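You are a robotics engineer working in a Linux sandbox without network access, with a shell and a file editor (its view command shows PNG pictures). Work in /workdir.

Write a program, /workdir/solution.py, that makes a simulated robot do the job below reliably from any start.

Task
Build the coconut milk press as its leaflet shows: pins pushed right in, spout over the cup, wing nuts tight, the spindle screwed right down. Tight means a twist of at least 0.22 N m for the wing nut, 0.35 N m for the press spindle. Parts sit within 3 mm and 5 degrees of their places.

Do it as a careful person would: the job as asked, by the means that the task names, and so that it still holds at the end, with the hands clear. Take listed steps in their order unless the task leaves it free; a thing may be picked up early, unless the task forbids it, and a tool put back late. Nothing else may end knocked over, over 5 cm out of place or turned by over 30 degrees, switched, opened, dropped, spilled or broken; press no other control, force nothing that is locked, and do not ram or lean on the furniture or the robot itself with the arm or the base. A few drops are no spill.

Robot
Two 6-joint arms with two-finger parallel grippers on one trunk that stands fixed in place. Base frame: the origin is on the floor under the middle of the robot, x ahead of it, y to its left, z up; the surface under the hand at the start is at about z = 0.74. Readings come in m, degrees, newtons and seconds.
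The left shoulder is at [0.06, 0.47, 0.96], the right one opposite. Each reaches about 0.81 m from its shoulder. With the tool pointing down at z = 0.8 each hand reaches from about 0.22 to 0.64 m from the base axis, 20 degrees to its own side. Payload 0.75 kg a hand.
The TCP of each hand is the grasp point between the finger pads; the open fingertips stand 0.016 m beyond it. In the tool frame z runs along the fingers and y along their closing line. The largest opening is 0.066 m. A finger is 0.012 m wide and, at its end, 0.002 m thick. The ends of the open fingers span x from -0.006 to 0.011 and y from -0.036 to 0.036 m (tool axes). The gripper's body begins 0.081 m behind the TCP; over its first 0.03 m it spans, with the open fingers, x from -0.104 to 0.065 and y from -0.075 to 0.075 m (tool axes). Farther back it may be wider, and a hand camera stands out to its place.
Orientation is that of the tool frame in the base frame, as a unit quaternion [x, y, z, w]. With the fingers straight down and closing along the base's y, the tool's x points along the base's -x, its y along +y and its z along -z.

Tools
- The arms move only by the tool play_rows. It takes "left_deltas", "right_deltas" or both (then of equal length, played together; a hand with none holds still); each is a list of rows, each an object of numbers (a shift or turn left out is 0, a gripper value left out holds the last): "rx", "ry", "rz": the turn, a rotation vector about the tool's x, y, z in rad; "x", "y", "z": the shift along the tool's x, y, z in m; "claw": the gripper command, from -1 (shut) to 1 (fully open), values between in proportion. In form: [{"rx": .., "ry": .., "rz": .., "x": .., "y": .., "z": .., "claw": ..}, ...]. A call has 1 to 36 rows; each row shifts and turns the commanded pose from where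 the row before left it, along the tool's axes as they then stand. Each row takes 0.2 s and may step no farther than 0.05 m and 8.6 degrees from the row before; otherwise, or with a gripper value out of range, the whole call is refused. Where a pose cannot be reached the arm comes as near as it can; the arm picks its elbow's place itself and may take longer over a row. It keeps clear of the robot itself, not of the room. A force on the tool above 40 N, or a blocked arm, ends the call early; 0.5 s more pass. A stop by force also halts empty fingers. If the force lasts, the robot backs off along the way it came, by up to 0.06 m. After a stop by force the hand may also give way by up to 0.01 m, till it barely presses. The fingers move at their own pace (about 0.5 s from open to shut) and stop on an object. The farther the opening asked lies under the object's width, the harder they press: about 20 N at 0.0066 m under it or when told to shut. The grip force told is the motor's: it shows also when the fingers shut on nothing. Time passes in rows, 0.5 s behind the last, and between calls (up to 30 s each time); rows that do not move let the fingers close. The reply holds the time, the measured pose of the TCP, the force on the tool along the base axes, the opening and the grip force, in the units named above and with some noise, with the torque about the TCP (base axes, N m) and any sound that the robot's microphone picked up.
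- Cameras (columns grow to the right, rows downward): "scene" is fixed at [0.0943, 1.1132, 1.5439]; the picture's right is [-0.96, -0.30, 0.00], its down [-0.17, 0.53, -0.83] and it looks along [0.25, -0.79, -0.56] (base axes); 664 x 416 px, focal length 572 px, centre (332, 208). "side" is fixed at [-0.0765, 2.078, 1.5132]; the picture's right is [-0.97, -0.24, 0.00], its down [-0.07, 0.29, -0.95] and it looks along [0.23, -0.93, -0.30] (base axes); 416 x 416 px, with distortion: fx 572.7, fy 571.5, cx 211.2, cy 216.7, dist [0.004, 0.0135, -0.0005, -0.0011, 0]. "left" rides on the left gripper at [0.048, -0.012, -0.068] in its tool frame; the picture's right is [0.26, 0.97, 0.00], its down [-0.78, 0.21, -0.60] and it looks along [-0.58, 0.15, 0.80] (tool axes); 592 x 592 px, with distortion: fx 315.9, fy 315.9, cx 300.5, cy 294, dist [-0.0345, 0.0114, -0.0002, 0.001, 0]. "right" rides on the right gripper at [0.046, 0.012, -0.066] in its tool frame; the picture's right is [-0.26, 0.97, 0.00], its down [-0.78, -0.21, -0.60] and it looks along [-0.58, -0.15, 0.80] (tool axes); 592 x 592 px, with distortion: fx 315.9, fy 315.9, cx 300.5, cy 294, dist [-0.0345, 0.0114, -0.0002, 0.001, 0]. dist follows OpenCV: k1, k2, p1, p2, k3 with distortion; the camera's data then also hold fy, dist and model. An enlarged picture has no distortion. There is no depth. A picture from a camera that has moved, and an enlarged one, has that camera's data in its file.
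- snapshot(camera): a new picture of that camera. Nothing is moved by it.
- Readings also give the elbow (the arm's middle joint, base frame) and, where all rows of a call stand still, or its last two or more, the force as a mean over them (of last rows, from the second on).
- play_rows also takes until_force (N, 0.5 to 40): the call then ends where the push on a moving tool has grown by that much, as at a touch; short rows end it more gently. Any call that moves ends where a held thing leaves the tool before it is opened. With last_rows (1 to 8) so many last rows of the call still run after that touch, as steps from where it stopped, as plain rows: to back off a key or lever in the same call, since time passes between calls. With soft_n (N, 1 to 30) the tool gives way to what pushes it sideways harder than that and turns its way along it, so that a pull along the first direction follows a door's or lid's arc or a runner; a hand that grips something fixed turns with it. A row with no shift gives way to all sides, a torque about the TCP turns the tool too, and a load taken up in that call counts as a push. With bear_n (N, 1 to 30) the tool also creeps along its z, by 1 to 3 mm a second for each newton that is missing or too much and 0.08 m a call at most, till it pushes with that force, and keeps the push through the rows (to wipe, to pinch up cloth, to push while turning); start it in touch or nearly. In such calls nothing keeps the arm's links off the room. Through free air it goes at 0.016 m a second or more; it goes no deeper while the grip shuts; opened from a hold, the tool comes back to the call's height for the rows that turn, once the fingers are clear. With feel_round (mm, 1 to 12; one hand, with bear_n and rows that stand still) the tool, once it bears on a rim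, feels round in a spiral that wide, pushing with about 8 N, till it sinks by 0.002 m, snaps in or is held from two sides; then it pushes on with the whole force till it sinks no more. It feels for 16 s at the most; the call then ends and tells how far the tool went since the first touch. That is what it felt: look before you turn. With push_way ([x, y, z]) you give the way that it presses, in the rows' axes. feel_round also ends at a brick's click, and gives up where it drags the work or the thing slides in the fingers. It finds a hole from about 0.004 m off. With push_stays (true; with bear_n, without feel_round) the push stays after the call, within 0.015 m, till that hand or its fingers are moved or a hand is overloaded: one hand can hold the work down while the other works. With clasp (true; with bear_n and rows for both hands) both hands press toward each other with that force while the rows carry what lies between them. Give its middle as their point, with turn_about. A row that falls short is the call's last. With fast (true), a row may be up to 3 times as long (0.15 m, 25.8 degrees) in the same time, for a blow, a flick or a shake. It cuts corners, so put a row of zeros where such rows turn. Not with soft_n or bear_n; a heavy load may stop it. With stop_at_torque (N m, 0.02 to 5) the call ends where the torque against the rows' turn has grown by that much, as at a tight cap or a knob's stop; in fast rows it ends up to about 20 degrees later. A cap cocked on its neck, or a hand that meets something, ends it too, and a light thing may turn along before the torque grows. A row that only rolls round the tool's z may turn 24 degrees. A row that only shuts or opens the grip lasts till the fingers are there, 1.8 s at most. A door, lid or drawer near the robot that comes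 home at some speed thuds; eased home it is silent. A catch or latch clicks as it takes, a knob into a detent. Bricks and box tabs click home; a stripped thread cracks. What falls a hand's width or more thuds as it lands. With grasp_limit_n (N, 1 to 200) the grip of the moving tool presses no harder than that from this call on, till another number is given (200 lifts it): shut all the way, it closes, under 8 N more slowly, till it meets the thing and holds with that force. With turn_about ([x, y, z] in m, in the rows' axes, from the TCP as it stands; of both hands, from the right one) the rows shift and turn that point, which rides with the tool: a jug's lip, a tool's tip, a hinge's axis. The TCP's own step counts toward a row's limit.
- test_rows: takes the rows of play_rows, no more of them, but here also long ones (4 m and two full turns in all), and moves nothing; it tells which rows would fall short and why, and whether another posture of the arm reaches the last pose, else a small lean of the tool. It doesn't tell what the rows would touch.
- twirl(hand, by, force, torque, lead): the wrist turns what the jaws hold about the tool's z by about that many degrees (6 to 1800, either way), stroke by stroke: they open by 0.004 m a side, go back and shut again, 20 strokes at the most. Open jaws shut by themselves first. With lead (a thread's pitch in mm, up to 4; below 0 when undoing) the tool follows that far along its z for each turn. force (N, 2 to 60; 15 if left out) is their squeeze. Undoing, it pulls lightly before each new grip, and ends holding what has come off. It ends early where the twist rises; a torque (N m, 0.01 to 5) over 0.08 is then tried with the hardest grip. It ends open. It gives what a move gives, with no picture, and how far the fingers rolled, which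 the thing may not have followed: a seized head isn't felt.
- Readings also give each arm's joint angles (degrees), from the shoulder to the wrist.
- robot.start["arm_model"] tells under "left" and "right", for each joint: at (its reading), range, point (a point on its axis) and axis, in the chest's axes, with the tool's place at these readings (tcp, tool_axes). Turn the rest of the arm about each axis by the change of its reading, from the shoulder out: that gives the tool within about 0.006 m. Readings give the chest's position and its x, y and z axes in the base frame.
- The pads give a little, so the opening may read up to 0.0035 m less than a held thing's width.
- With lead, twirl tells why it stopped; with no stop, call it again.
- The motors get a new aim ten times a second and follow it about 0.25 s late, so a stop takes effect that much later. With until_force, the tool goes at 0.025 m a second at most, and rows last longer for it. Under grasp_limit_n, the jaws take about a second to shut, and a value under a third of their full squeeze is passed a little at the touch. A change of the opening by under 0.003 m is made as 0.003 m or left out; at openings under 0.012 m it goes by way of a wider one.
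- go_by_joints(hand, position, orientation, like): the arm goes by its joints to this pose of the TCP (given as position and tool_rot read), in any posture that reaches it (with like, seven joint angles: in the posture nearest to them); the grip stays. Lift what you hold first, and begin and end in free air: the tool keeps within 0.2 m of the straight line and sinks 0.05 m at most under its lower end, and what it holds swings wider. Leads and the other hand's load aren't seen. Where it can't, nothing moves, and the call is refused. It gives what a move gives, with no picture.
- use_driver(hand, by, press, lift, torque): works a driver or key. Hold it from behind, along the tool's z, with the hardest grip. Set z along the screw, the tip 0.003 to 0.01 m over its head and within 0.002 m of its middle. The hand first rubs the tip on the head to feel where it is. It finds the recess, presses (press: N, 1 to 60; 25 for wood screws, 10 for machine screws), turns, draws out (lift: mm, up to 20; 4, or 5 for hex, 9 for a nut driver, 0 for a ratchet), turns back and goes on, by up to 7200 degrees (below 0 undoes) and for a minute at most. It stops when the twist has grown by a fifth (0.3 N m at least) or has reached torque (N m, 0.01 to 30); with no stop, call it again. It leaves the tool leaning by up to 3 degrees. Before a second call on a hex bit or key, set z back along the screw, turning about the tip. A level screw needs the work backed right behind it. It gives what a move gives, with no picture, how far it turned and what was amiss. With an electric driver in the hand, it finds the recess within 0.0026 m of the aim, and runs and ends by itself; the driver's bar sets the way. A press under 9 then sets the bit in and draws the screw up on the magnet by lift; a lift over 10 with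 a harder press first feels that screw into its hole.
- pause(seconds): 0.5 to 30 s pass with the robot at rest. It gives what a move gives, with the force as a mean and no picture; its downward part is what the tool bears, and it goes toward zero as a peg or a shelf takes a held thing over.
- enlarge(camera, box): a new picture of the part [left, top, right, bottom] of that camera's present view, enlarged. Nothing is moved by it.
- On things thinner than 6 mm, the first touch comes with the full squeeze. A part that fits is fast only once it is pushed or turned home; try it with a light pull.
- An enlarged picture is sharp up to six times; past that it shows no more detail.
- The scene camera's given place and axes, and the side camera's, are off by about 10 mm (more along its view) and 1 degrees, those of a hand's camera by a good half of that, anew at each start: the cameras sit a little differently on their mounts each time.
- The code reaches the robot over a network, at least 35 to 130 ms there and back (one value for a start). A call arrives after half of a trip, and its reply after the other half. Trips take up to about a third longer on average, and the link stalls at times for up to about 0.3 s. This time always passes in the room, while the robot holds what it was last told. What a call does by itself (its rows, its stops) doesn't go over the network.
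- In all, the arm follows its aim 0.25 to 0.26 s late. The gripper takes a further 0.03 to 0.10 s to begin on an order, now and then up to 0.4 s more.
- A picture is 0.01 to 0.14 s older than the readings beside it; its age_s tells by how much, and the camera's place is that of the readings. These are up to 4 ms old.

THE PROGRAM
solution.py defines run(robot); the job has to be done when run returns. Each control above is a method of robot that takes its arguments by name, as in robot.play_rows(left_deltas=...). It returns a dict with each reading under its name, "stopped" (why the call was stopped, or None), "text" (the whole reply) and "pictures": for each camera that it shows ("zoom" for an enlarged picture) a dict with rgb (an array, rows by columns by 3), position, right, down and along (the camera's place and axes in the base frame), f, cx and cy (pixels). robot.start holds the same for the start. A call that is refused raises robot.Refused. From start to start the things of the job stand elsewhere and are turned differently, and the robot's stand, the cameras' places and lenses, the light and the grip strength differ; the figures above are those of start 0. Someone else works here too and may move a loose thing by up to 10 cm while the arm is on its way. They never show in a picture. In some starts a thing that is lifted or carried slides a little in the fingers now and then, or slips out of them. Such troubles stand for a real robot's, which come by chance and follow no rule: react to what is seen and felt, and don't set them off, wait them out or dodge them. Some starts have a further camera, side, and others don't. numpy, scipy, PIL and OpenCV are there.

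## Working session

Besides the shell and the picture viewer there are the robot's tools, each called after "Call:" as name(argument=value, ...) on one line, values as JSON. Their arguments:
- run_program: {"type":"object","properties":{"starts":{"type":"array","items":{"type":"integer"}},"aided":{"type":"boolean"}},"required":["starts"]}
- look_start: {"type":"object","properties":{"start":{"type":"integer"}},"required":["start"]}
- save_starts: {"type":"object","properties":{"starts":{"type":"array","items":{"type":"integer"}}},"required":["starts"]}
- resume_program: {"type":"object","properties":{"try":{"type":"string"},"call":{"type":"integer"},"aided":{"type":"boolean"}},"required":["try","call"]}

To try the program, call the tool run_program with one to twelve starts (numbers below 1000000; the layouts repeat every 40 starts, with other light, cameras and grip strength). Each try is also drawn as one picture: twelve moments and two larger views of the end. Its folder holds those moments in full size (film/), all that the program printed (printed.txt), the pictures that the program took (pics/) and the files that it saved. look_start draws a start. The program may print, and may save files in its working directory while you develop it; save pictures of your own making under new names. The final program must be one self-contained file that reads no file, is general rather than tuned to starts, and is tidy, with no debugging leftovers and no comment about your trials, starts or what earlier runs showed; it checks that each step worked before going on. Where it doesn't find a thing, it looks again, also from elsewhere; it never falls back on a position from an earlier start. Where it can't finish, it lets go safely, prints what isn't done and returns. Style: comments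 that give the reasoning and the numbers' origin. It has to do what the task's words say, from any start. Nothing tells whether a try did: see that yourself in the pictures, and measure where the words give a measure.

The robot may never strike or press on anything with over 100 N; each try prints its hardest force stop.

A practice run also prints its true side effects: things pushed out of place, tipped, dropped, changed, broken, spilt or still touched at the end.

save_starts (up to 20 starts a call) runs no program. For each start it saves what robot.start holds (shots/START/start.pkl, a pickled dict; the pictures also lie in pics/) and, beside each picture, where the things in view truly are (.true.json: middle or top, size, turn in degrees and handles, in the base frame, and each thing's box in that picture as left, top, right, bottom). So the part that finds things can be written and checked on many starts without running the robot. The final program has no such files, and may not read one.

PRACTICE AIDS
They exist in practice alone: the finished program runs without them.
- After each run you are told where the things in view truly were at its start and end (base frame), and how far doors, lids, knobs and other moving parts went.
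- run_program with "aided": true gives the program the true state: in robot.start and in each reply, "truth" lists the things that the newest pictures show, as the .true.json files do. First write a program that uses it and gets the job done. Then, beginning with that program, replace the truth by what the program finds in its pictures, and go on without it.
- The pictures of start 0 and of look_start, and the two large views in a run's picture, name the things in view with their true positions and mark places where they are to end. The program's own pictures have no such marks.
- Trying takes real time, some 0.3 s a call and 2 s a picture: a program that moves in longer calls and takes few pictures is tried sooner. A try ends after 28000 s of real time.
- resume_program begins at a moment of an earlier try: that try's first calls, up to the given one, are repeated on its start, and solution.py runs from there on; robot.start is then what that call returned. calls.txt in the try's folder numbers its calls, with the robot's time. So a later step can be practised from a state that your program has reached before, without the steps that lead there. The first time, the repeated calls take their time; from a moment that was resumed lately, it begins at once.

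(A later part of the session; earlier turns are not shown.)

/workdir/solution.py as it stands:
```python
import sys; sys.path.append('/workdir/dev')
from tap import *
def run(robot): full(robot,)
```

```bash
cd /workdir; cat src/50_rig* src/55_eyes*
```

```text
# ---------------------------------------------------------------- both arms in the room

MARGIN = 0.025  # room kept on the way; the arm cuts corners by less than that


class Rig:
    """Both arms, the things that they know of, and safe ways between those."""

    def __init__(self, robot):
        self.robot = robot
        self.arms = [Arm(self, name) for name in HANDS]
        self.things = [obstacle("robot's platform", -500, 175, -800, 800, 0, 840)]

    def call(self, method, **arguments):
        try:
            reply = getattr(self.robot, method)(**arguments)
        except self.robot.Refused as refusal:
            raise Trouble(f"{method} was refused: {refusal}") from None
        if method != "enlarge":
            for arm in self.arms:
                arm.read(reply)
        return reply

    def other(self, arm):
        return self.arms[arm is self.arms[0]]

    def standing(self, skip=()):
        return [t for t in self.things if t not in skip and t.anchor not in self.arms]

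    def top(self, points, inset=0.0):
        """Height of the level top under each point: the table's, a board's or the base plate's."""
        points = np.asarray(points)
        heights = np.full(points.shape[:-1], TABLE)
        for thing in self.things:
            if thing.kind in TOPS:
                low, high, height = TOPS[thing.kind]
                local = carry(inv(thing.T), points)[..., :2]
                heights[((local > low + inset) & (local < high - inset)).all(-1)] = TABLE + height
        return heights

    def room(self, balls, skip=(), arm=None):
        """The least gap, 40 mm at most, that each set of balls leaves to the table, to the standing
        things and, if an arm is named, to that arm."""
        centres, radii = balls[..., :3].reshape(-1, 3), balls[..., 3].ravel()
        gap = np.minimum(centres[:, 2] - TABLE, radii + 0.04)
        for thing in self.standing(skip):
            T = thing.T
            corners = carry(T, thing.shape.corners)
            near = np.flatnonzero(centres[:, 2] - gap < corners[:, 2].max())
            outside = np.maximum(corners.min(0) - centres[near], centres[near] - corners.max(0)).max(1)
            near = near[outside < gap[near]]
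            if len(near):
                gap[near] = np.minimum(gap[near], thing.shape.gap((centres[near] - T[:3, 3]) @ T[:3, :3]))
        if arm:
            others = arm.balls()
            others = others[others[:, 3] > 0.008]
            others = np.vstack([others, [*arm.T[:3, 3], 0.02 + arm.width / 2]])
            # The robot keeps its arms farther apart than they need to be.
            gap = np.minimum(gap, (cdist(centres, others[:, :3]) - others[:, 3]).min(1) - 0.015)
        return (gap - radii).reshape(balls.shape[:-1]).min(-1)

    def way_out(self, arm, q):
        """Readings along a straight way from a cramped posture into the open: the way with most room."""
        T = arm.chain(q).T
        ways = [Z, -T[:3, 2], unit(Z - T[:3, 2])] + [unit(level(a) + up * Z) for a in np.arange(12) * np.pi / 6 for up in (0.1, 1)]
        far = np.arange(0, 0.2, 0.008)
        paths = arm.posture([[moved(T, way * f) for f in far] for way in ways])
        reached = np.isfinite(strain(paths)) & (np.abs(paths - q).max(-1) < 90 * DEG)
        room = np.where(reached, self.room(arm.balls(np.nan_to_num(paths)), arm=self.other(arm)), -1)
        worth = np.minimum.accumulate(room + 0.003 * (far < 0.01), 1) + 0.5 * np.minimum(room, MARGIN) - 0.02 * far
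        way, steps = np.unravel_index(worth.argmax(), worth.shape)
        return paths[way, :steps + 1]

    def route(self, arm, goal, margin=MARGIN, start=None):
        """Corners of a way, straight in the joints, on which the arm keeps a margin."""
        start, other = arm.q if start is None else start, self.other(arm)
        ends = arm.chain(np.array([start, goal])).T[:, :3, 3]
        end_room = self.room(arm.balls(np.array([start, goal])), arm=other)
        if end_room[1] < 0:
            return None

        def raised(q):
            """Fifteen stops near a posture: above it, nearer the shoulder, and back along the tool."""
            T = arm.chain(q).T
            inward = unit((arm.shoulder - T[:3, 3]) * [1, 1, 0])
            ways = [up * Z + back * inward for up in (0.04, 0.09, 0.15, 0.24) for back in (0, 0.05, 0.12)]
            return arm.posture([moved(T, way) for way in ways + [-back * T[:3, 2] for back in (0.04, 0.08, 0.13)]])

        stops = np.vstack([start, goal, raised(start), raised(goal), raised((start + goal) / 2), self.rest(arm)])
        good = np.flatnonzero(np.isfinite(strain(stops[2:]))) + 2
        firsts, lasts = good[good < 17], good[(good >= 17) & (good < 32)]
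        ways = [(0, 1)] + [(0, i, 1) for i in good] + [(0, i, j, 1) for i in good for j in good if i < 17 <= j or j < 32 <= i and j >= 17]
        ways += [(0, i, len(stops) - 1, j, 1) for i in firsts for j in lasts]

        @functools.cache
        def length(i, j):
            return np.abs((stops[i] - stops[j]) * [0.5, 0.5, 0.4, 0.2, 0.2, 0.12]).sum() + 0.05

        @functools.cache
        def free(i, j):
            path = np.linspace(stops[i], stops[j], int(length(i, j) / 0.025) + 2)
            far = norm(arm.chain(path).T[:, None, :3, 3] - ends, axis=2)
            # The margin tapers off toward ends that lie nearer than that to something.
            need = np.minimum(margin, (end_room - 2 * MM + 0.15 * far).min(1))
            return np.isfinite(strain(path[1:-1])[far[1:-1, 0] > 0.05]).all() and (self.room(arm.balls(path), arm=other) >= need).all()

        for way in sorted(ways, key=lambda way: sum(map(length, way, way[1:]))):
            if all(map(free, way, way[1:])):
                return stops[list(way)]
        return None

    def rest(self, arm):
        """The posture in which an arm is out of the other's way: high up on its own side."""
        return arm.posture(frame(-Z + 0.3 * X, Y, (0.33, 0.47 * arm.side, 1.1)))

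    def travel(self, arm, goal, make_way=True):
        if arm.adrift:
            arm.take_aim()
        corners, step, first, last = self.route(arm, goal), 0.035, [], []
        if corners is None and make_way:
            self.park(self.other(arm))
            corners = self.route(arm, goal)
        if corners is None and self.room(arm.balls(goal), arm=self.other(arm)) > 0:
            first, last = self.way_out(arm, arm.q), self.way_out(arm, goal)[::-1]
            corners = self.route(arm, last[0], start=first[-1])
            if corners is None:  # slower, it cuts corners less
                corners, step = self.route(arm, last[0], MARGIN / 3, first[-1]), 0.012
        if corners is None:
            raise Trouble(f"the {arm.name} arm has no free way")
        if len(first) > 1:
            arm.run(first, step=0.008)
        arm.run(*(np.linspace(a, b, 30) for a, b in zip(corners, corners[1:])), step=step)
        if len(last) > 1:
            arm.settle(arm.chain(last[0]).T, within=2 * MM, tries=2)
            arm.run(last, step=0.008)

    def park(self, arm):
        if np.abs(arm.q - self.rest(arm)).max() > 5 * DEG:
            self.travel(arm, self.rest(arm), make_way=False)


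# ---------------------------------------------------------------- looking and measuring

SIGHT = unit([-0.24, 0, 0.97])  # the middle of what a hand's camera sees beside its fingers (tool axes)


class Eyes:
    """Aims the hand cameras, calibrates the arms by them, and measures where things are."""

    def __init__(self, rig):
        self.rig = rig
        self.sightings = []  # (arm, readings, pose in the camera, covariance, spell), of the base
        self.drawn = []
        self.spell = 0       # counts the places where the base has stood

    def look(self, arm, point=None, radius=0.0):
        """An undistorted picture of the ball round a point, or of the camera's whole view."""
        whole = View(arm.lens, arm.T @ arm.mount)
        size = whole.limit[0] + 1
        middle, side = np.full(2, size / 2), size
        if point is not None:
            middle, depth = whole.project(point)
            side = np.clip(2 * radius * whole.f * norm(point - whole.eye) / depth ** 2, size / 6, size)
        corner = np.clip(middle - side / 2, 0, size - side)
        reply = self.rig.call("enlarge", camera=arm.name, box=[int(v) for v in (*corner, *(corner + side))])
        picture = reply["pictures"]["zoom"]
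        # The arm may have crept on since its last reading; the picture tells where it is now.
        q = joints_for(arm.shoulder, told_place(picture) @ inv(arm.told_mount))
        if np.abs(q - arm.q).max() < 2 * DEG:
            arm.q = q
        view = View(picture, arm.T @ arm.mount)
        view.arm, view.q = arm, arm.q
        view.blinds = arm.blinds()[:1] + self.rig.other(arm).blinds()
        return view

    def blinds(self, thing):
        """The things that may hide this one."""
        return [(t.shape, t.T, -0.3 * MM) for t in self.rig.things if t is not thing and t.kind.balls is not None]

    def unhidden(self, arm, q, things, point, radius):
        """The least share of each thing's edges near the point that the camera would see."""
        view = View(arm.lens, arm.chain(q).T @ arm.mount)
        view.blinds = arm.blinds(q)[:1] + self.rig.other(arm).blinds()
        shares = []
        for thing in things:
            points, seen = thing.shape.edges_from(carry(inv(thing.T), view.eye))
            points = carry(thing.T, points[seen])
            points = points[norm(points - point, axis=1) < radius][::3]
            shares.append(view.sees(points, blinds=self.blinds(thing)).sum() / (len(points) + 1))
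        return min(shares, default=1.0)

    def watch(self, arms, point, radius, distance, slope, things=(), dislike=None):
        """Take a picture of the ball round a point, from about this distance and slope (degrees
        over the table), with whichever arm does that best. dislike(arm, postures, directions
        toward the camera) adds to the cost of the viewpoints."""
        rig, options = self.rig, []
        slopes, headings, fars = np.array(list(itertools.product(
            np.arange(15, 90, 12) * DEG, np.arange(0, 360, 15) * DEG, (0.8, 1, 1.3, 1.7, 2.2)))).T
        toward = np.column_stack([np.cos(slopes) * np.cos(headings), np.cos(slopes) * np.sin(headings), np.sin(slopes)])
        rolls = spin(np.arange(8) * np.pi / 4, 0, 1) @ frame(SIGHT, Y)[:3, :3].T
        R = (spin(headings, 0, 1) @ spin(-np.pi / 2 - slopes, 2, 0))[:, None] @ rolls
        for arm in arms:
            T = np.tile(np.eye(4), R.shape[:2] + (1, 1))
            T[..., :3, :3] = R
            T[..., :3, 3] = (point + toward * (distance * fars)[:, None])[:, None] - R @ arm.mount[:3, 3]
            q = arm.posture(T)
            cost = (0.4 * strain(q) + np.nan_to_num(np.abs(q - arm.q) @ [0.3, 0.3, 0.2, 0.15, 0.15, 0.1])
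                    + (1.5 * np.abs(np.log(fars)) + ((slopes / DEG - slope) / 30) ** 2)[:, None])
            if dislike:
                cost = cost + np.nan_to_num(dislike(arm, q, toward[:, None]))
            # A first sieve: the fingertips, the rail's ends and the case on the gripper's back.
            outposts = np.array([[0, 0, 0, 15], [0, 70, -94, 15], [0, -70, -94, 15], [-78, 0, -127, 31]]) * MM
            cost[rig.room(placed(T, outposts), arm=rig.other(arm)) < MARGIN] = np.inf
            best = np.arange(len(q)), cost.argmin(1)  # one roll for each place of the camera
            q, cost = q[best], cost[best]
            order = [i for i in np.argsort(cost)[:100] if np.isfinite(cost[i])]
            if order:
                clear = rig.room(arm.balls(q[order]), arm=rig.other(arm)) > MARGIN
                options += [(cost[i], arm, q[i]) for i, ok in zip(order, clear) if ok]
            eye = (arm.T @ arm.mount)[:3, 3]
            if angle(point - eye, arm.T[:3, :3] @ SIGHT) + np.arctan2(radius, norm(point - eye)) < 22 * DEG:
                # It may as well stay where it is.
                cost = 1.5 * abs(np.log(norm(point - eye) / distance)) + ((90 - angle(eye - point, Z) / DEG - slope) / 30) ** 2
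                options.append((cost - 0.3 + (dislike(arm, arm.q, unit(eye - point)) if dislike else 0), arm, None))
        rated = []
        for cost, arm, q in sorted(options, key=lambda o: o[0])[:60]:
            if len(rated) >= 3 and cost > sorted(r[0] for r in rated)[0]:
                break
            rated.append((cost + 5 * (1 - self.unhidden(arm, q, things, point, radius)), arm, q))
        for _, arm, q in sorted(rated, key=lambda r: r[0])[:6]:
            if q is None or rig.route(arm, q) is not None:
                if q is not None:
                    rig.travel(arm, q)
                return self.look(arm, point, radius)
        raise Trouble("no camera can be brought to look there")

    def find_mount(self, arm):
        """The camera sits differently on its mount each time; the fingers in its picture tell how."""
        arm.grip(WIDEST)
        view = self.look(arm)
        view.C, view.blinds = arm.mount, []
        prior, fingers = Fit(np.eye(4), spread(6, 0.6)), fingers_shape(arm.opening)
        fit = refine(view, fingers, locate(view, fingers, [prior], tries=150, keep=6).T, prior, reach=8)
        if fit.score > 0.5:
            arm.mount = inv(fit.T) @ arm.mount
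        arm.first_mount = arm.mount

    def sighted(self, view, fit):
        """Note where the base shows in a view, and fit the arms' errors to all such notes."""
        eye = lever(carry(fit.T, BASE.shape.middle) - view.eye)
        cov = fit.cov + eye @ spread(0.4, 0.15) @ eye.T  # what the arm's model leaves unexplained
        self.sightings.append((view.arm, view.q, inv(view.C) @ fit.T, cov, self.spell))
        return self.calibrate()

    def calibrate(self):
        """Least squares for each arm's joint offsets, sag and camera mount, and for the places of the
        base, which lies flat on the table. Gives its last place and how ill the last note fits."""
        arms, middle = self.rig.arms, BASE.shape.middle
        # Spreads before any picture: offsets, sag for each N m, the mount after find_mount.
        spreads = np.r_[np.array([1.5, 1.5, 1.5, 3, 3, 3]) * DEG, np.array([1e-3, 0.1, 0.1, 1e-3, 0.5, 1e-3]) * DEG,
                        [0.4 * MM] * 3, [0.2 * DEG] * 3]
        spreads = np.r_[spreads, spreads, np.full(3 * (self.spell + 1), 10.0)]
        x, places = np.zeros(len(spreads)), {}
        for _ in range(7):
            for arm, own in zip(arms, x[:36].reshape(2, 18)):
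                arm.offsets, arm.sag, arm.mount = own[:6], own[6:12], arm.first_mount @ pose(rot(own[15:]), own[12:15])
            information, pull = np.diag(spreads ** -2.0), -x / spreads ** 2
            for arm, q, seen, cov, spell in self.sightings:
                chain = arm.chain(q)
                C = chain.T @ arm.mount
                T = C @ seen
                if spell not in places:
                    places[spell] = pose(rot(heading(T[:3, 0]) * Z), (*T[:2, 3], TABLE))
                miss = change(T, places[spell], middle)
                J, i, j = np.zeros((6, len(x))), 18 * arms.index(arm), 36 + 3 * spell
                joints = chain.jacobian(carry(T, middle))
                J[:, i:i + 18] = np.hstack([joints, joints * chain.load(),
                                            lever(carry(T, middle) - C[:3, 3]) @ np.kron(np.eye(2), C[:3, :3])])
                J[[0, 1, 5], [j, j + 1, j + 2]] = -1
                weight = np.linalg.inv(cov)
                misfit = miss @ weight @ miss
                weight /= 1 + misfit / 30 * (_ > 2)  # a wrong note must not bend the rest
                information += J.T @ weight @ J
                pull += J.T @ weight @ miss
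            step = np.linalg.solve(information, pull)
            x[:36] += step[:36]
            for spell, T in places.items():
                dx, dy, yaw = step[36 + 3 * spell:][:3]
                places[spell] = nudged(T, np.array([dx, dy, 0, 0, 0, yaw]), carry(T, middle))
        self.doubt = np.linalg.inv(information)
        return places[self.spell], misfit

    def camera_doubt(self, view):
        """Covariance of a view's pose, about its eye, as far as the calibration has got."""
        arm, chain = view.arm, view.arm.chain(view.q)
        joints, i = chain.jacobian(view.eye), 18 * self.rig.arms.index(arm)
        J = np.hstack([joints, joints * chain.load(), np.kron(np.eye(2), view.C[:3, :3])])
        return J @ self.doubt[i:i + 18, i:i + 18] @ J.T + spread(0.7, 0.2)


class Gauge:
    """A Kalman filter for the poses of a few things near a point, fed with pictures.

    The working arm is taken as exact, so that what is left of its error goes into the poses of the
    things that it is to reach. Each picture adds its camera's pose as a further unknown.
    """

    def __init__(self, eyes, arm, point, doubts, watched=None):
        """doubts gives a covariance for each thing, relative to its anchor; anchors come first.
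        Those that aren't watched only follow the others."""
        self.eyes, self.arm, self.point, self.things = eyes, arm, point, list(doubts)
        self.scores = {thing: 0.0 for thing in watched or doubts}
        inherits = np.eye(len(doubts))
        for i, thing in enumerate(doubts):
            while isinstance(thing := thing.anchor, Thing):
                inherits[i] += [t is thing for t in doubts]
        A = np.kron(inherits, np.eye(6)) @ block_diag(*(lever(point - thing.middle) for thing in doubts))
        self.first = self.P = A @ block_diag(*doubts.values()) @ A.T

    def take(self, view):
        to_point = lever(self.point - view.eye)
        camera = spread(0.3, 0.08) if view.arm is self.arm else spread(2, 0.4)
        P = block_diag(self.P, to_point @ camera @ to_point.T)
        for i, thing in enumerate(self.things):
            if thing not in self.scores:
                continue
            H = np.kron(np.eye(len(self.things) + 1)[i] - np.eye(len(self.things) + 1)[-1], np.eye(6))
            H = lever(thing.middle - self.point) @ H
            prior = Fit(thing.T, H @ P @ H.T)
            fit = locate(view, thing.shape, [prior], self.eyes.blinds(thing), tries=60)
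            if fit.score < 0.55 * thing.kind.clarity:  # it may have moved since the last picture
                own = np.zeros_like(P)
                own[6 * i:6 * i + 6, 6 * i:6 * i + 6] = self.first[6 * i:6 * i + 6, 6 * i:6 * i + 6] * 2
                wider = Fit(thing.T, H @ (P + own) @ H.T)
                other = locate(view, thing.shape, [wider], self.eyes.blinds(thing), tries=120, keep=5)
                if other.score > max(fit.score + 0.1, 0.55 * thing.kind.clarity):
                    P, prior, fit = P + own, wider, other
            score = fit.score / thing.kind.clarity
            print('      v%d %s %s %.2f share %.2f' % (view.n, view.arm.name, thing.name, score, fit.share), change(prior.T, fit.T, thing.shape.middle) / np.repeat([MM, DEG], 3))
            self.eyes.drawn.append((view, thing.shape, inv(view.C) @ fit.T))
            if score < 0.45:
                continue
            self.scores[thing] = max(self.scores[thing], score)
            # The shapes are true to about 0.15 mm, which blurs above all the distance got from them.
            sight = (thing.middle - view.eye) * (0.003 + 0.15 * MM / thing.shape.size)
            floor = spread(0.1, 0.1) + block_diag(np.outer(sight, sight), np.zeros((3, 3)))
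            firm, firmer = np.linalg.inv(prior.cov), np.linalg.inv(fit.cov)
            soften = np.linalg.inv(np.eye(6) + (firmer - firm) @ floor)
            cov = np.linalg.inv(firm + soften @ (firmer - firm))
            gain = P @ H.T @ firm
            steps = (gain @ cov @ soften @ firmer @ change(prior.T, fit.T, thing.shape.middle)).reshape(-1, 6)
            P = P + gain @ (cov - prior.cov) @ gain.T
            for other, T in zip(self.things, [nudged(t.T, step, self.point) for t, step in zip(self.things, steps)]):
                other.T = T
            view.C = nudged(view.C, steps[-1], self.point)
        self.P = P[:-6, :-6]

    def doubt(self, a, b, way):
        """The largest standard deviation of a's place against b's, and its direction. Along the
        direction 'way' it counts half."""
        H = np.kron([(t is a) - (t is b) for t in self.things], np.eye(6))[:3]
        H = (np.eye(3) - 0.5 * np.outer(way, way)) @ H
        values, vectors = np.linalg.eigh(H @ self.P @ H.T)
        return np.sqrt(values[-1]), vectors[:, -1]

    def narrow(self, a, b, way, radius, enough, arms):
        """Take pictures across the direction of most doubt till a's place against b's is known."""
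        for _ in range(3):
            doubt, direction = self.doubt(a, b, way)
            print('     doubt %.2f' % (doubt / MM), direction)
            if doubt < enough:
                break
            self.take(self.eyes.watch(arms, self.point, radius, 0.22 + radius, 35, [a, b],
                                      lambda arm, q, toward: 4 * (toward @ direction) ** 2 + 3 * np.maximum(toward @ way + 0.2, 0)))
        return self.doubt(a, b, way)[0]
```

```bash
cd /workdir; cat src/60_find*; cat dev/lg dev/devsol.sh; ls runs/035* | head -30
```

```text
# ---------------------------------------------------------------- finding things

# Merits of a fit: beyond doubt even from afar, and good enough in a close-up.
SURE, LIKELY = 0.72, 0.55


def patches(view, colour, height):
    """Patches of a colour, largest first, as (area in square metres, place if it lies at this height)."""
    mask = cv2.morphologyEx(view.colours()[colour].astype(np.uint8), cv2.MORPH_CLOSE, np.ones((5, 5), np.uint8))
    _, _, stats, centres = cv2.connectedComponentsWithStats(mask)
    places = view.on_level(centres[1:], height)
    areas = stats[1:, cv2.CC_STAT_AREA] * (view.project(places)[1] / view.f) ** 2
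    return sorted(zip(areas, places), key=lambda p: -p[0])


def lying(kind, rest, yaw, place):
    """The pose of a part in one of its rests, with its middle over a place on a level top."""
    T = turn(Z, yaw) @ rest
    return moved(T, place - carry(T, kind.shape.middle) * [1, 1, 0])


class Finder:
    """Finds the base, the boards and the loose parts, wherever they are."""

    def __init__(self, rig, eyes):
        self.rig, self.eyes = rig, eyes
        self.base = None

    def first_sight(self):
        """The base is the largest red thing on the table. The arms aren't calibrated yet."""
        left, right = self.rig.arms
        for arm, y in ((left, 0.05), (right, -0.05), (left, 0.25), (right, -0.25)):
            place = np.array([0.48, y, TABLE])
            for radius in (0.5, 0.18):
                view = self.eyes.watch([arm], place, radius, 0.42, 60)
                found = [p for area, p in patches(view, "red", TABLE + 0.02) if area > 0.01 and 0.2 < p[0] < 0.8]
                if not found:
                    break
                place = found[0] - 0.02 * Z
            else:
                priors = [Fit(lying(BASE, np.eye(4), yaw, place), spread((10, 10, 15), (3, 3, 7)))
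                          for yaw in np.arange(0, 360, 20) * DEG]
                fit = locate(view, BASE.shape, priors, tries=60)
                fit = refine(view, BASE.shape, fit.T, Fit(fit.T, spread(20, 5)))
                print('first', fit.score)
                if fit.score > 0.55:
                    if not self.base:
                        self.base = Thing(BASE, fit.T)
                        self.rig.things.append(self.base)
                    self.base.T = self.eyes.sighted(view, fit)[0]
                    return
        raise Trouble("the base is nowhere to be seen")

    def calibrate(self, arm, off=3.0):
        """Look at the base, which may be so many mm off, from one more posture unlike those before."""
        eyes, base = self.eyes, self.base
        before = np.array([s[1] for s in eyes.sightings if s[0] is arm]).reshape(-1, 6)

        def dislike(_, q, toward):
            novelty = norm((q[..., None, :] - before) * [1, 1, 1, 1, 1, 0.5], axis=-1).min(-1, initial=1.4)
            return -1.5 * novelty + np.maximum(np.abs(q[..., 3]) - 1.5, 0)

        view = eyes.watch([arm], base.middle, 0.15, 0.33, 55, [base], dislike)
        across = lever(base.middle - view.eye)
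        prior = Fit(base.T, across @ eyes.camera_doubt(view) @ across.T + spread((off, off, 1), (0.3, 0.3, off / 2)))
        fit = locate(view, BASE.shape, [prior], eyes.blinds(base), tries=100, keep=4)
        fit = refine(view, BASE.shape, fit.T, Fit(fit.T, spread(20, 5)), eyes.blinds(base))
        print(arm.name, 'score %.2f' % fit.score, change(prior.T, fit.T, BASE.shape.middle) / np.repeat([MM, DEG], 3))
        if fit.score > LIKELY:
            base.T, misfit = eyes.sighted(view, fit)
        return fit.score > LIKELY

    def relocate(self, arm):
        """Find the base where it has been moved to."""
        self.eyes.spell += 1
        if not (self.calibrate(arm, 10) or self.calibrate(self.rig.other(arm), 35)):
            self.first_sight()
        for arm in self.rig.other(arm), arm:
            self.calibrate(arm)

    def grounded(self, kind, T, eye):
        """The pose T slid along the line of sight till the part lies on what is under it."""
        corners = carry(T, kind.shape.corners)
        gap = (corners[:, 2] - self.rig.top(corners, 3 * MM)).min()
        sight = carry(T, kind.shape.middle) - eye
        return moved(T, sight * gap / -min(sight[2], -0.3 * norm(sight)))

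    def pin_down(self, view, kind, T, blinds, off=3.0, lean=6.0, tries=30):
        """Fit a loose thing near the pose T, which is so many mm and degrees in doubt; parts may lean
        on the edge of a board. What the picture leaves open is settled by the top that it lies on."""
        shape = kind.shape
        doubt = spread((off, off, max(off, 4)), lean) if kind in PARTS else spread((off, off, 4), (0.4, 0.4, 6))
        fit = locate(view, shape, [Fit(T, doubt)], blinds, tries)
        if kind in PARTS:
            fit = refine(view, shape, fit.T, Fit(self.grounded(kind, fit.T, view.eye), doubt), blinds, 4)
        else:
            fit.T = pose(rot(heading(fit.T[:3, 0]) * Z), (*fit.T[:2, 3], TABLE))
        if kind.colour:  # edges alone are too little to go by
            inside = carry(fit.T, kind.paint)
            u, v = np.round(view.project(inside[view.sees(inside, blinds=blinds)])[0]).astype(int).T
            fit.score *= min(1, 0.5 + (view.colours()[kind.colour][v, u].sum() + 0.25) / (len(u) + 0.5))
        # A round part that is upside down or on its side looks much like one that stands.
        fallen = kind.stands and kind is not POST and fit.T[2, 2] < 0.8
        fit.eye, fit.score = view.eye, fit.score / kind.clarity - 0.1 * fallen
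        return fit

    def hits(self, view, kind, rests, places, reach):
        """Coarse search: each rest at each yaw is slid over the picture round each place.
        Gives the best response and pose for each place and rest."""
        shape, hits = kind.shape, []
        for place in places:
            zoom = view.f / view.project(place)[1]
            level = int(np.clip(np.log2(shape.size * zoom / 14), 0, 3))
            half = np.full(2, min(int(reach * zoom / 2 ** level) + 1, view.SLIDE))
            for rest in rests:
                period = 360 // len(kind.symmetries) if abs(rest[2, 2]) > 0.99 else 360
                best = (0, None)
                yaws = np.arange(0, period, 15 if shape.size < 0.05 or period < 20 else 7.5)
                for yaw in (np.arange(-30, 31, 5) if kind is LEAFLET else yaws) * DEG:  # that faces the robot
                    T = lying(kind, rest, yaw, place)
                    trace = Trace(view, shape, T, None, 80)
                    if trace.share > 0.3 and len(trace) > 12:
                        response = view.slide(trace.uv, trace.bins, trace.weights, level, half)
                        if kind.colour:
                            paint = view.project(carry(T, kind.paint))[0]
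                            response += 0.25 * view.slide(paint, view.BINS + COLOURS.index(kind.colour), np.ones(len(paint)), level, half)
                        if response.max() > best[0]:
                            middle = carry(T, shape.middle)
                            step = (np.array(np.unravel_index(response.argmax(), response.shape))[::-1] - half) * 2 ** level
                            best = response.max(), moved(T, view.on_level(view.project(middle)[0] + step, middle[2]) - middle)
                if best[0]:
                    hits.append(best)
        return sorted(hits, key=lambda hit: -hit[0])

    def guesses(self, view, kind, thorough, near=None):
        """Likely poses of a kind in a view, or only near a place. Unless the search is thorough,
        only the usual rests are tried, and only where the kind's colour shows."""
        size = kind.shape.size
        reach = float(np.clip(0.9 * size, 0.03, 0.06))
        if near is not None:
            places, reach = np.array([near]), max(0.015, 0.35 * size)
        elif kind.colour in ("red", "brass") and not thorough:
            places = [p for area, p in patches(view, kind.colour, TABLE + 0.012) if 0.06 < area / size ** 2 < 4]
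            places, reach = np.reshape(places, (-1, 3)), min(0.5 * size, 0.04)
        else:
            places = np.array([(x, y, TABLE) for x in np.arange(0.26, 0.92, 1.4 * reach) for y in np.arange(-0.7, 0.7, 1.4 * reach)])
        leaflet = [(t.shape, t.T, -5 * MM) for t in self.found(LEAFLET)]
        places = places[view.sees(places + 0.01 * Z, blinds=leaflet) & (places[:, 0] > 0.6 if kind is LEAFLET else self.in_reach(places))]
        rests = [np.eye(4)]
        if kind in PARTS:
            places[:, 2] = self.rig.top(places)
            heights = np.array([carry(rest, kind.weight)[2] for rest in kind.rests])
            if thorough or not kind.stands:
                rests = [r for r, height in zip(kind.rests, heights) if thorough or height < 1.6 * heights.min()]
        if kind is POST:  # it stands only in a holder
            rests = [rest for rest in rests if abs(rest[2, 2]) < 0.5]
        poses = [T for _, T in self.hits(view, kind, rests, places, reach) if not self.ruled_out(kind, T, view.eye)]
        poses = poses[:4 * kind.count + 2 * len(rests)]
        for board in self.found(FRAME_BOARD):
            for holder in HOLDERS.get(kind, []):
                fits = [refine(view, kind.shape, board.T @ T, Fit(board.T @ T, spread(3, (1, 1, 4))), reach=10) for T in holder]
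                poses += [fit.T for fit in sorted(fits, key=lambda fit: -fit.score)[:2] if fit.score > 0.3]
        return poses

    def in_reach(self, places):
        """Whether places lie beyond the table's near edge and where a hand can get to."""
        far = np.min([norm((places - arm.shoulder)[..., :2], axis=-1) for arm in self.rig.arms], 0)
        return (places[..., 0] > 0.23) & (far < 0.8)

    def found(self, kind):
        return [t for t in self.rig.things if t.kind is kind]

    def ruled_out(self, kind, T, eye):
        """Whether a thing so placed would be off the table or in a known one, or is just that one seen amiss."""
        if kind is not LEAFLET and not self.in_reach(carry(T, kind.shape.middle)):
            return True
        if kind not in PARTS:
            return any(norm(t.middle - carry(T, kind.shape.middle)) < 0.18 for t in self.rig.things if t.kind in TOPS)
        points = carry(T, 0.8 * kind.balls[:, :3] + 0.2 * kind.shape.middle)
        covered = np.zeros(len(points), bool)
        for thing in self.rig.things:
            if thing.kind in (*PARTS, LEAFLET) and norm(thing.middle - points[0]) < 2 * kind.shape.size + thing.shape.size + 0.1:
                back = inv(thing.T)
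                if (thing.shape.gap(carry(back, points)) < -1.5 * MM).mean() > 0.15:
                    return True
                covered |= thing.shape.hides(carry(back, eye), carry(back, points + 0.03 * unit(points - eye)), 1.5 * MM)
        return covered.mean() > 0.6

    def leads(self, view, kind, thorough, near=None):
        """Fits of a kind in a view, the best first."""
        blinds = self.eyes.blinds(None)
        fits = [self.pin_down(view, kind, T, blinds, 3 + 20 * kind.shape.size) for T in self.guesses(view, kind, thorough, near)]
        return sorted((fit for fit in fits if fit.share > 0.5), key=lambda fit: -fit.merit)

    def close_fit(self, view, kind, T, blinds):
        """The best fit in a close view of a thing that should be at the pose T."""
        fit = self.pin_down(view, kind, T, blinds, 4, tries=80)
        if fit.merit < SURE:
            fit = max(fit, self.pin_down(view, kind, T, blinds, 8, 10, 200), key=lambda fit: fit.merit)
        return fit

    def close_up(self, kind, T):
        """Look closely at where a thing is thought to be; gives the best fit there."""
        guess = Thing(kind, T)
        view = self.eyes.watch(self.rig.arms, guess.middle, guess.shape.size + 0.02, 0.17 + guess.shape.size, 60, [guess])
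        fits = [self.close_fit(view, kind, T, self.eyes.blinds(None))]
        if kind is PAN:  # but for its spout, it looks the same after each quarter turn
            fits += [self.pin_down(view, kind, fits[0].T @ turn(Z, a * DEG), self.eyes.blinds(None)) for a in (90, 180, 270)]
        if fits[0].merit < SURE or kind is NUT:  # a nut's rests look alike from afar
            fits += self.leads(view, kind, not kind.stands, guess.middle)[:1]
        fit = max(fits, key=lambda fit: fit.merit)
        self.eyes.drawn.append((view, kind.shape, inv(view.C) @ fit.T))
        print('  v%d close %s %.2f' % (view.n, kind.name, fit.merit), carry(fit.T, kind.shape.middle) / MM, 'tilt %.0f' % (angle(fit.T[:3, 2], Z) / DEG))
        return fit

    def search(self, views, kind, thorough=False):
        """Add what is missing of a kind to the known things. Nothing counts as found till a second,
        closer look from elsewhere has borne it out."""
        def adopt(fit):
            if self.missing([kind]) and not self.ruled_out(kind, fit.T, fit.eye):
                self.rig.things.append(Thing(kind, fit.T))

        if not self.missing([kind]):
            return
        t0 = time.time()
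        leads = sorted((fit for view in views for fit in self.leads(view, kind, thorough)), key=lambda fit: -fit.merit)
        print(kind.name, '%.1fs' % (time.time() - t0), [(round(float(f.merit), 2), (carry(f.T, kind.shape.middle) * 1e3).astype(int).tolist()) for f in leads[:5]])
        tried, likely = [], []
        for fit in leads:
            middle = carry(fit.T, kind.shape.middle)
            if (self.missing([kind]) and fit.merit > max([0.45] + [f.merit - 0.15 for f in likely][kind.count - 1:]) and len(tried) < kind.count + 2
                    and all(norm(middle - p) > 0.02 for p in tried) and not self.ruled_out(kind, fit.T, fit.eye)):
                tried.append(middle)
                with contextlib.suppress(Trouble):  # where no camera gets, no hand would
                    fit = fit if kind is LEAFLET else self.close_up(kind, fit.T)
                    if fit.merit > SURE:
                        adopt(fit)
                    elif fit.merit > LIKELY:
                        likely.append(fit)
        for fit in sorted(likely, key=lambda fit: -fit.merit):
            adopt(fit)

    def missing(self, kinds):
        return [kind for kind in kinds if len(self.found(kind)) < kind.count]

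    def tour(self, places, radius, slope):
        views = []
        for x, y in places:
            with contextlib.suppress(Trouble):  # the other places' pictures overlap this one's
                views.append(self.eyes.watch([self.rig.arms[int(y < 0)]], np.array([x, y, TABLE]), radius, 0.5, slope))
        return views

    def find(self, kinds, near=None):
        """Search the table, ever more closely and from other sides, till all of these kinds are found."""
        fine = [(0.36, 0.42), (0.62, 0.42), (0.6, 0.18), (0.36, 0.16), (0.36, -0.12), (0.6, -0.14), (0.6, -0.4), (0.36, -0.4)]
        rounds = [([(0.47, 0.32), (0.47, -0.27)], 0.26, 65, False), (fine, 0.18, 75, False), ([], 0, 0, True), (fine, 0.18, 50, True)]
        if near is not None:
            rounds = [([near[:2]], 0.16, 70, False), ([near[:2]], 0.18, 50, False), ([], 0, 0, True), *rounds]
        views = []
        for places, radius, slope, thorough in rounds:
            if self.missing(kinds):
                views = self.tour(places, radius, slope) or views
                for kind in kinds:
                    self.search(views, kind, thorough)
        return not self.missing(kinds)

    def find_again(self, thing):
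        """Look for a thing that has been moved or dropped, first round where it was."""
        if thing is self.base:
            return self.relocate(next(arm for arm in self.rig.arms if not arm.held))
        if thing in self.rig.things:
            self.rig.things.remove(thing)
        self.find([thing.kind], thing.middle)

    def survey(self):
        """Calibrate the arms and find everything. Till then the arms keep above the tallest part
        (a post on its board) and above the leaflet, which stands at the back."""
        rig = self.rig
        unknown = [obstacle("table's load", 180, 1000, -900, 900, 0, 920), obstacle("table's back", 620, 1000, -900, 900, 0, 1010)]
        rig.things += unknown
        try:
            self.look_round()
        finally:
            rig.things.remove(unknown[0])
            if self.found(LEAFLET):
                rig.things.remove(unknown[1])

    def look_round(self):
        rig = self.rig
        for arm in rig.arms:
            self.eyes.find_mount(arm)
        self.first_sight()
        for arm in rig.arms * 4:
            self.calibrate(arm)
        for arm in rig.arms:
            if self.missing([LEAFLET]):
                self.search([self.eyes.watch([arm], np.array([0.78, self.base.middle[1], 0.87]), 0.3, 0.6, 45)], LEAFLET)
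        self.find((FRAME_BOARD, BASKET_BOARD, *PARTS))
#!/bin/bash
# lg RUN FROM_PATTERN [TO_PATTERN]: part of a log without the noise
awk -v a="$2" -v b="${3:-ZZZ}" '$0~a{on=1} on&&$0~b{exit} on' /workdir/runs/$1/log.txt | grep -v "^$\|^!! $\|^     doubt${V:+ZZ}\|^      v${V:+ZZ}" | sed 's/np.float64//g; s/array//g; s/  */ /g' | cut -c1-${W:-190}
#!/bin/bash
# usage: devsol.sh "args of full()"
cat > /workdir/solution.py <<F
import sys; sys.path.append('/workdir/dev')
from tap import *
def run(robot): full(robot,$1)
F
runs/035_start15:
calls.txt
ck_basket.pkl
ck_crosshead.pkl
ck_cup.pkl
ck_end.pkl
ck_leftnut.pkl
ck_leftpin.pkl
ck_leftpost.pkl
ck_pan.pkl
ck_plunger.pkl
ck_rightpin.pkl
ck_rightpost.pkl
ck_survey.pkl
ck_tow.pkl
data.pkl
film
film.png
log.txt
ov
pics
printed.txt
solution.py
vw

runs/035_start16:
calls.txt
ck_basket.pkl
ck_cup.pkl
ck_end.pkl
```

```bash
cd /workdir; W=170 dev/lg 035_start22 "checkpoint plunger" | head -90
```

```text
== checkpoint plunger call 458 t 913
## crosshead
crosshead plan 0.84 True ('right', ([0., 0., 9.]), 34, 10, 10, ([ 0.39, -0.04, 0.89])) 0.0s
 v104 hover 0.91 [-0.83 -0.65 -1.12 -0.04 -0.32 0.3 ]
 width 33.8 of 34.0 [-1.11 0.36 0.17 -0.18 0.32 -0.22]
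 lined up, doubt 0.66 [ -0.6 0.91 -32.24 0.01 0.21 -0.09]
 lined up, doubt 0.54 [ 0.8 0.63 -32.73 0.5 0.33 0.5 ]
 studs apart 161.0
 F 0 short 24.5 [-0.58 -0.09] [ 6.5 8.8 -1.7]
 F 1 short 23.5 [ 0.67 -0.76] [0.6 0.9 0.9]
 F 1 short 23.1 [ 0.73 -0.54] [1.7 2.1 0.9]
 F 3 short 19.2 [-1.12 2.47] [-7.5 -9.1 -2.1]
 F 3 short 19.0 [-0.43 2.49] [-3.8 -6.7 3.5]
 F 4 short 18.5 [1.56 3.22] [-5.9 -8.4 1.6]
 F 6 short 17.7 [1.56 4.27] [-6. -9.7 3.5]
 F 6 short 17.9 [1.92 4.24] [-5.9 -9.6 4.6]
 F 6 short 17.6 [1.67 4.27] [ -5.8 -10.1 3.7]
 F 6 short 17.3 [1.94 4.69] [ -6.4 -10.2 3.5]
 lined up, doubt 0.59 [ 1.89 1.45 -21.27 -8.35 0.16 -1.26]
 lined up, doubt 0.58 [ 1.89 1.45 -21.27 -8.35 0.16 -1.26]
 studs apart 166.1
 F 0 short 32.6 [-1.63 -0.5 ] [ 8.4 11.9 4.1]
 F 1 short 32.5 [-1.1 -0.37] [-5.8 -8.4 -1.4]
 F 3 short 32.5 [-1.29 -0.26] [-5.2 -7.4 -0.3]
 F 4 short 32.4 [-0.98 -0.28] [-6.7 -7.6 1.3]
 F 6 short 32.3 [-1.02 -0.17] [-5.1 -7.3 2.3]
 F 6 short 32.1 [-0.95 -0.2 ] [-6. -6.8 2.3]
 F 6 short 32.1 [-0.78 -0.18] [-7. -8.3 3.4]
 F 6 short 31.6 [-0.99 0.08] [-5. -7.6 4.1]
 lined up, doubt 0.67 [ 0.55 1.42 -20.85 -5.9 2.47 -1.1 ]
 lined up, doubt 0.67 [ -0.63 1.3 -19.56 -6.8 1.96 -1.88]
 studs apart 166.4
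Trouble: a move is out of the right arm's reach.
crosshead plan 0.06 True ('right', ([0., 0., 9.]), 34, 17, 10, ([ 0.39, -0.04, 0.89])) 0.0s
 v119 hover 0.88 [-0.97 1.16 -2.82 0.7 -0.31 -0.13]
 width 33.8 of 34.0 [-0.18 -0.78 1.11 -0.1 0.18 0.12]
 lined up, doubt 0.62 [ 2.84 1.09 -23.78 -9.78 0.58 -1.48]
 lined up, doubt 0.61 [ 2.84 1.09 -23.78 -9.78 0.58 -1.48]
 studs apart 164.8
 F 0 short 27.6 [1.12 1.47] [7.8 8.9 1.5]
 F 1 short 27.4 [1.1 1.19] [-4.9 -7.5 -2. ]
 F 3 short 27.2 [0.83 0.44] [-3.8 -5.6 0.1]
 F 4 short 27.2 [1.52 0.44] [-5.8 -8.7 0.2]
 F 6 short 27.1 [0.66 0.68] [-5.3 -7.9 2. ]
 F 6 short 27.1 [1.2 0.07] [-5.5 -6.5 2.6]
 F 6 short 27.0 [ 1.04 -0.24] [-4.7 -7.7 3. ]
 F 6 short 26.9 [ 1.2 -0.3] [-5.3 -7.5 3.6]
 lined up, doubt 0.57 [ -2.28 1. -38.63 -0.67 1.13 2.82]
 lined up, doubt 0.69 [ -2.28 1. -38.63 -0.67 1.13 2.82]
 studs apart 160.7
 F 0 short 23.3 [-0.8 0.13] [ 8. 11.4 -0.4]
 F 0 short 17.6 [ 3.12 -6.06] [ 2.3 3.8 12.7]
 F 0 short 17.3 [ 3.4 -6.7] [ 0.3 2.4 12.4]
 F 1 short 18.1 [-1.11 -4.31] [-2.6 -1.2 -2.5]
 F 3 short 18.2 [-1.56 -3.76] [-4. -3.4 -2.8]
 F 4 short 17.9 [-1.74 -4.24] [-3. -3.3 -1.4]
 F 6 short 17.9 [-1.76 -4.17] [-3.4 -3.2 -0.5]
 F 6 short 17.8 [-1.26 -4.2 ] [-4.2 -3.5 1.1]
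 F 6 short 18.2 [-1.6 -3.52] [-4.1 -4.6 1.8]
 F 6 short 18.0 [-1.31 -3.48] [-3.9 -4.1 0.2]
 STOP 611 stopped in row 5 (right hand): the held thing left the tool; the commanded pose is now the measured one
Trouble: the right arm stopped: stopped in row 5 (right hand): the held thing left the tool; the commanded pose is now the measured one.
crosshead 0.1s [(0.51, [352, -115, 771])]
 v129 close crosshead 0.44 [ 349.69 -117.43 768.14] tilt 13
crosshead 0.1s [(0.28, [548, 152, 769]), (0.15, [328, -11, 766])]
crosshead 2.7s [(0.45, [274, -34, 763]), (0.45, [342, -119, 762]), (0.38, [347, -116, 757]), (0.34, [517, 183, 769]), (0.33, [259, -35, 774])]
 v131 close crosshead 0.52 [276.51 -17.14 761.84] tilt 4
crosshead 0.2s [(0.56, [348, -124, 766])]
 v134 close crosshead 0.46 [ 350.55 -120.38 770.58] tilt 7
crosshead 0.2s [(0.48, [367, 57, 765]), (0.11, [485, 35, 766])]
 v143 close crosshead 0.42 [370.15 53.4 757.17] tilt 10
crosshead 12.4s [(0.54, [349, -117, 766]), (0.53, [349, -117, 767]), (0.51, [437, -50, 766]), (0.51, [365, 59, 770]), (0.49, [365, 60, 771])]
 v144 close crosshead 0.40 [ 347.69 -119.49 769.14] tilt 162
 v145 close crosshead 0.54 [440.24 -48.63 767.8 ] tilt 7
 v146 close crosshead 0.41 [369.81 54.51 758.31] tilt 10
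crosshead 16.6s [(0.57, [443, -64, 763]), (0.57, [443, -65, 764]), (0.53, [445, -53, 766]), (0.52, [441, -55, 762]), (0.52, [442, -44, 761])]
 v155 close crosshead 0.58 [442.52 -54.64 773.46] tilt 163
 v156 close crosshead 0.57 [441.47 -47.6 762.16] tilt 1
 v157 close crosshead 0.41 [ 349.33 -120.1 767.06] tilt 10
crosshead plan inf False None 0.6s
Trouble: the crosshead isn't where it was seen.
crosshead 0.1s [(0.44, [350, -117, 760])]
crosshead 0.1s [(0.41, [350, -120, 764])]
crosshead 2.2s [(0.5, [436, -52, 766]), (0.49, [348, -118, 767]), (0.45, [361, -120, 768]), (0.41, [350, -120, 763]), (0.41, [362, -129, 770])]
 v160 close crosshead 0.64 [443.19 -48.71 759.54] tilt 175
 v161 close crosshead 0.42 [ 348.91 -118.64 764.46] tilt 158
crosshead plan inf False None 0.7s
Trouble: the crosshead isn't where it was seen.
crosshead 0.0s []
crosshead 0.1s [(0.28, [284, -19, 759])]
```

```bash
cd /workdir; grep -n "v10[4-9]\|v11[0-9]\|v12[0-8]" runs/035_start22/log.txt | sed 's/  */ /g' | cut -c1-150 | head -70; cat dev/mo | head -30
```

```text
313: v104 hover 0.91 [-0.83 -0.65 -1.12 -0.04 -0.32 0.3 ]
315: v105 right crosshead 0.89 share 0.79 [-0.05 -0.27 0.05 -0.07 -0.34 -0.13]
316: v106 right post 0.00 share 0.00 [0. 0. 0. 0. 0. 0.]
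317: v106 right post 0.00 share 0.00 [0. 0. 0. 0. 0. 0.]
318: v106 right crosshead 0.87 share 0.79 [ 0.05 0.01 -0.02 -0.06 -0.08 -0.11]
320: v107 left post 0.66 share 0.07 [ 3.06 -0.06 0.12 -0.07 -0.76 3.56]
321: v107 left post 0.78 share 0.45 [ 1.15 -3.27 -1.14 -0.14 0.26 -0.45]
322: v107 left crosshead 0.78 share 0.78 [-0.55 -0.85 0.22 -0.19 -0.06 0. ]
324: v108 left post 0.80 share 0.41 [ 4.82 -0.85 2.37 -0.84 -0.81 -2.42]
325: v108 left post 0.78 share 0.67 [-1.35 2.84 -1.58 -0.27 0.14 0.24]
326: v108 left crosshead 0.81 share 0.74 [-1.01 -0.67 1.63 -0.27 0.05 0.06]
330: v109 left post 0.78 share 0.37 [ 0.58 -0.93 -2.12 0.39 1.01 -0.01]
331: v109 left post 0.70 share 0.40 [-1.56 -1.8 -0.15 -0.03 -0.48 0.16]
332: v109 left crosshead 0.76 share 0.82 [-0.19 0.71 0.86 -0.21 -0.04 -0.15]
346: v110 right post 0.00 share 0.00 [0. 0. 0. 0. 0. 0.]
347: v110 right post 0.00 share 0.00 [0. 0. 0. 0. 0. 0.]
348: v110 right crosshead 0.87 share 0.79 [-0.09 -0.78 -0.22 10.12 -0.92 0.74]
350: v111 left post 0.64 share 0.06 [-0.95 -3.25 3.61 0.17 -0.16 0.04]
351: v111 left post 0.60 share 0.45 [ 1.46 -0.51 -3.03 -1.43 0.28 -0.27]
352: v111 left crosshead 0.81 share 0.79 [ 0.28 1.59 -2.33 0.11 -0.3 -0.02]
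354: v112 left post 0.84 share 0.40 [ 4.63 -1.81 2.59 0.84 -0.83 -1.1 ]
355: v112 left post 0.75 share 0.67 [-1.07 1.17 -2.6 0.44 -0.15 0.42]
356: v112 left crosshead 0.80 share 0.76 [-0.41 0.32 -0.17 -0.39 0.04 -0.02]
358: v113 left post 0.00 share 0.00 [0. 0. 0. 0. 0. 0.]
359: v113 left post 0.67 share 0.42 [ 0.5 -1.71 -1.39 -0.15 -0.13 -0.04]
360: v113 left crosshead 0.80 share 0.90 [ 0.02 0.75 1.21 -0.54 0.04 -0.14]
373: v114 right post 0.00 share 0.00 [0. 0. 0. 0. 0. 0.]
374: v114 right post 0.00 share 0.00 [0. 0. 0. 0. 0. 0.]
375: v114 right crosshead 0.37 share 0.74 [ 0.5 0.44 -0.26 -2.12 -1.19 0.84]
377: v115 left post 0.00 share 0.00 [0. 0. 0. 0. 0. 0.]
378: v115 left post 0.71 share 0.39 [ 0.41 0.15 -3.04 -0.36 -0.01 1.41]
379: v115 left crosshead 0.45 share 0.72 [ 0.93 1.07 -0.52 1.26 -0.91 0.68]
381: v116 left post 0.50 share 0.46 [ 0.72 3.04 -2.34 0.15 0.03 1.05]
382: v116 left post 0.76 share 0.67 [ 6.46 -0.49 3.3 -0.32 -0.48 -0.49]
383: v116 left crosshead 0.63 share 0.86 [ -0.4 -0.61 -13.98 5.11 -3.42 -2.29]
385: v117 left post 0.00 share 0.00 [0. 0. 0. 0. 0. 0.]
386: v117 left post 0.70 share 0.39 [-3.41 -0.7 -2.47 0. 0.2 0.07]
387: v117 left crosshead 0.73 share 0.76 [ 3.21 -1.89 -4.05 1.79 0.76 2.79]
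390: v118 left post 0.68 share 0.30 [-0.02 -0.67 0.44 -0.01 0.1 0.01]
391: v118 left post 0.61 share 0.41 [-2.65 0.42 -1.4 -0.21 0.8 0.24]
392: v118 left crosshead 0.61 share 0.92 [ 0.58 -2.26 -3.11 0.79 0.16 1.15]
399: v119 hover 0.88 [-0.97 1.16 -2.82 0.7 -0.31 -0.13]
401: v120 right crosshead 0.37 share 0.73 [ 0.3 -1.43 -5. -2.45 0.06 0.5 ]
402: v121 right crosshead 0.91 share 0.69 [ 0.53 3.55 -17.27 4.36 0.33 0.54]
403: v122 right post 0.00 share 0.00 [0. 0. 0. 0. 0. 0.]
404: v122 right post 0.00 share 0.00 [0. 0. 0. 0. 0. 0.]
405: v122 right crosshead 0.90 share 0.69 [-0. 0.01 -0.05 -0.01 -0.02 -0.01]
407: v123 left post 0.73 share 0.32 [ 0.16 -1.88 -0.11 0.58 -1.35 0.67]
408: v123 left post 0.67 share 0.44 [-0.12 0.82 -2.21 -0.07 0.36 0.42]
409: v123 left crosshead 0.80 share 0.92 [-1.56 -0.68 -0.95 0.15 0.12 0.05]
411: v124 left post 0.80 share 0.50 [ 4.52 -0.8 1.4 0.38 -0.73 -0.53]
412: v124 left post 0.82 share 0.68 [-0.39 2.72 -0.48 -0.4 0.04 0.37]
413: v124 left crosshead 0.78 share 0.86 [-0.95 -0.75 -0.3 -0.15 -0.01 -0.25]
427: v125 right post 0.00 share 0.00 [0. 0. 0. 0. 0. 0.]
428: v125 right post 0.00 share 0.00 [0. 0. 0. 0. 0. 0.]
429: v125 right crosshead 0.87 share 0.69 [ 0.2 0.05 0.06 0.14 -0.82 -0.54]
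431: v126 left post 0.74 share 0.12 [ 0.87 0.07 -0.03 0.01 0.62 3.66]
432: v126 left post 0.77 share 0.43 [-1.91 -2.77 -2.39 0.23 -1.43 -0.78]
433: v126 left crosshead 0.79 share 0.85 [-0.65 -0.54 0.13 -0.22 -0.23 -0.36]
435: v127 left post 0.79 share 0.61 [ 5.82 2.41 -0.16 -1.85 -0.58 -1.92]
436: v127 left post 0.81 share 0.67 [-0.13 0.28 -0.93 -0.85 0.02 -0.02]
437: v127 left crosshead 0.80 share 0.76 [-0.98 -1.37 1.14 -0.13 0.04 0.14]
#!/usr/bin/env python
# mo OUT RUN n1 n2 ... : montage of overlays (rN = raw view)
import sys,cv2,pickle,numpy as np,os
out,run=sys.argv[1:3]; ims=[]; S=int(os.environ.get('S',400))
for a in sys.argv[3:]:
    if a[0]=='@': run=a[1:]; continue
    n=int(a.lstrip('r')); p='/workdir/runs/%s/ov/%03d.jpg'%(run,n)
    im=cv2.imread(p) if a[0]!='r' and os.path.exists(p) else cv2.imdecode(pickle.load(open('/workdir/runs/%s/vw/%03d.pkl'%(run,n),'rb'))['png'],1)[...,::-1].copy()
    im=cv2.resize(im,(S,S),interpolation=cv2.INTER_AREA); cv2.putText(im,run[4:]+' '+a,(4,14),0,.5,(0,0,255),1); ims.append(im)
c=min(len(ims),1200//S); ims+=[0*ims[0]]*(-len(ims)%c)
cv2.imwrite('/workdir/v/%s.png'%out,np.vstack([np.hstack(ims[i:i+c]) for i in range(0,len(ims),c)]))
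```

```bash
cd /workdir; dev/mo o6 035_start22 107 108 109 110 111 112; cat src/30_parts.py | sed -n '/def crosshead_shape/,/^def nut/p'; sed -n '/def post_shape/,/^def /p' src/30_parts.py; grep -n "^[A-Z_, ]* = " src/30_parts.py
```

```text
def crosshead_shape():
    s = Shape(2.5)
    s.prism(rectangle(-17, 17, -96, 96), 0, 16)
    s.round(16, 16, 26, bore=9.9, edges="tbsT")
    for y in (POST_Y, -POST_Y):
        s.circle(4.6, 16, shift(0, y))
    return s.finish()


def nut_shape():
def post_shape():
    s = Shape(2)
    s.prism(square(6), 0, 3, edges="")
    s.prism(square(8), 3, SHOULDER_Z)
    s.loop(square(8), 25.5)
    s.round(3.9, SHOULDER_Z, 164.8, edges="bs")
    s.circle(3, STUD_TOP)
    for x in (8, -8):
        s.circle(3.5, x, shift(0, 0, PIN_Z - PLATE) @ ALONG_X, blur=0.4)
    return s.finish()


def pin_shape():
8:TABLE = 0.74          # height of the table, from the job's description
9:BOARD = 8 * MM        # thickness of the two boards that the parts are laid out on
10:PLATE, CUP_X, RECESS_Z, PAN_FLOOR = 12, -94, 47.3, 13
11:POST_Y, SOCKET_X, SOCKET_TOP, PIN_Z, SHOULDER_Z, STUD_TOP = 80, 16.3, 47.1, 28.2, 138, 166
26:        F = shift(0, y)
162:TIP = 16  # the fingertips' z in the tool frame, from the robot's description
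232:BODY = body_shape()
233:LINK = box_shape(-30, 30, -35, 35, 0, 300)
```

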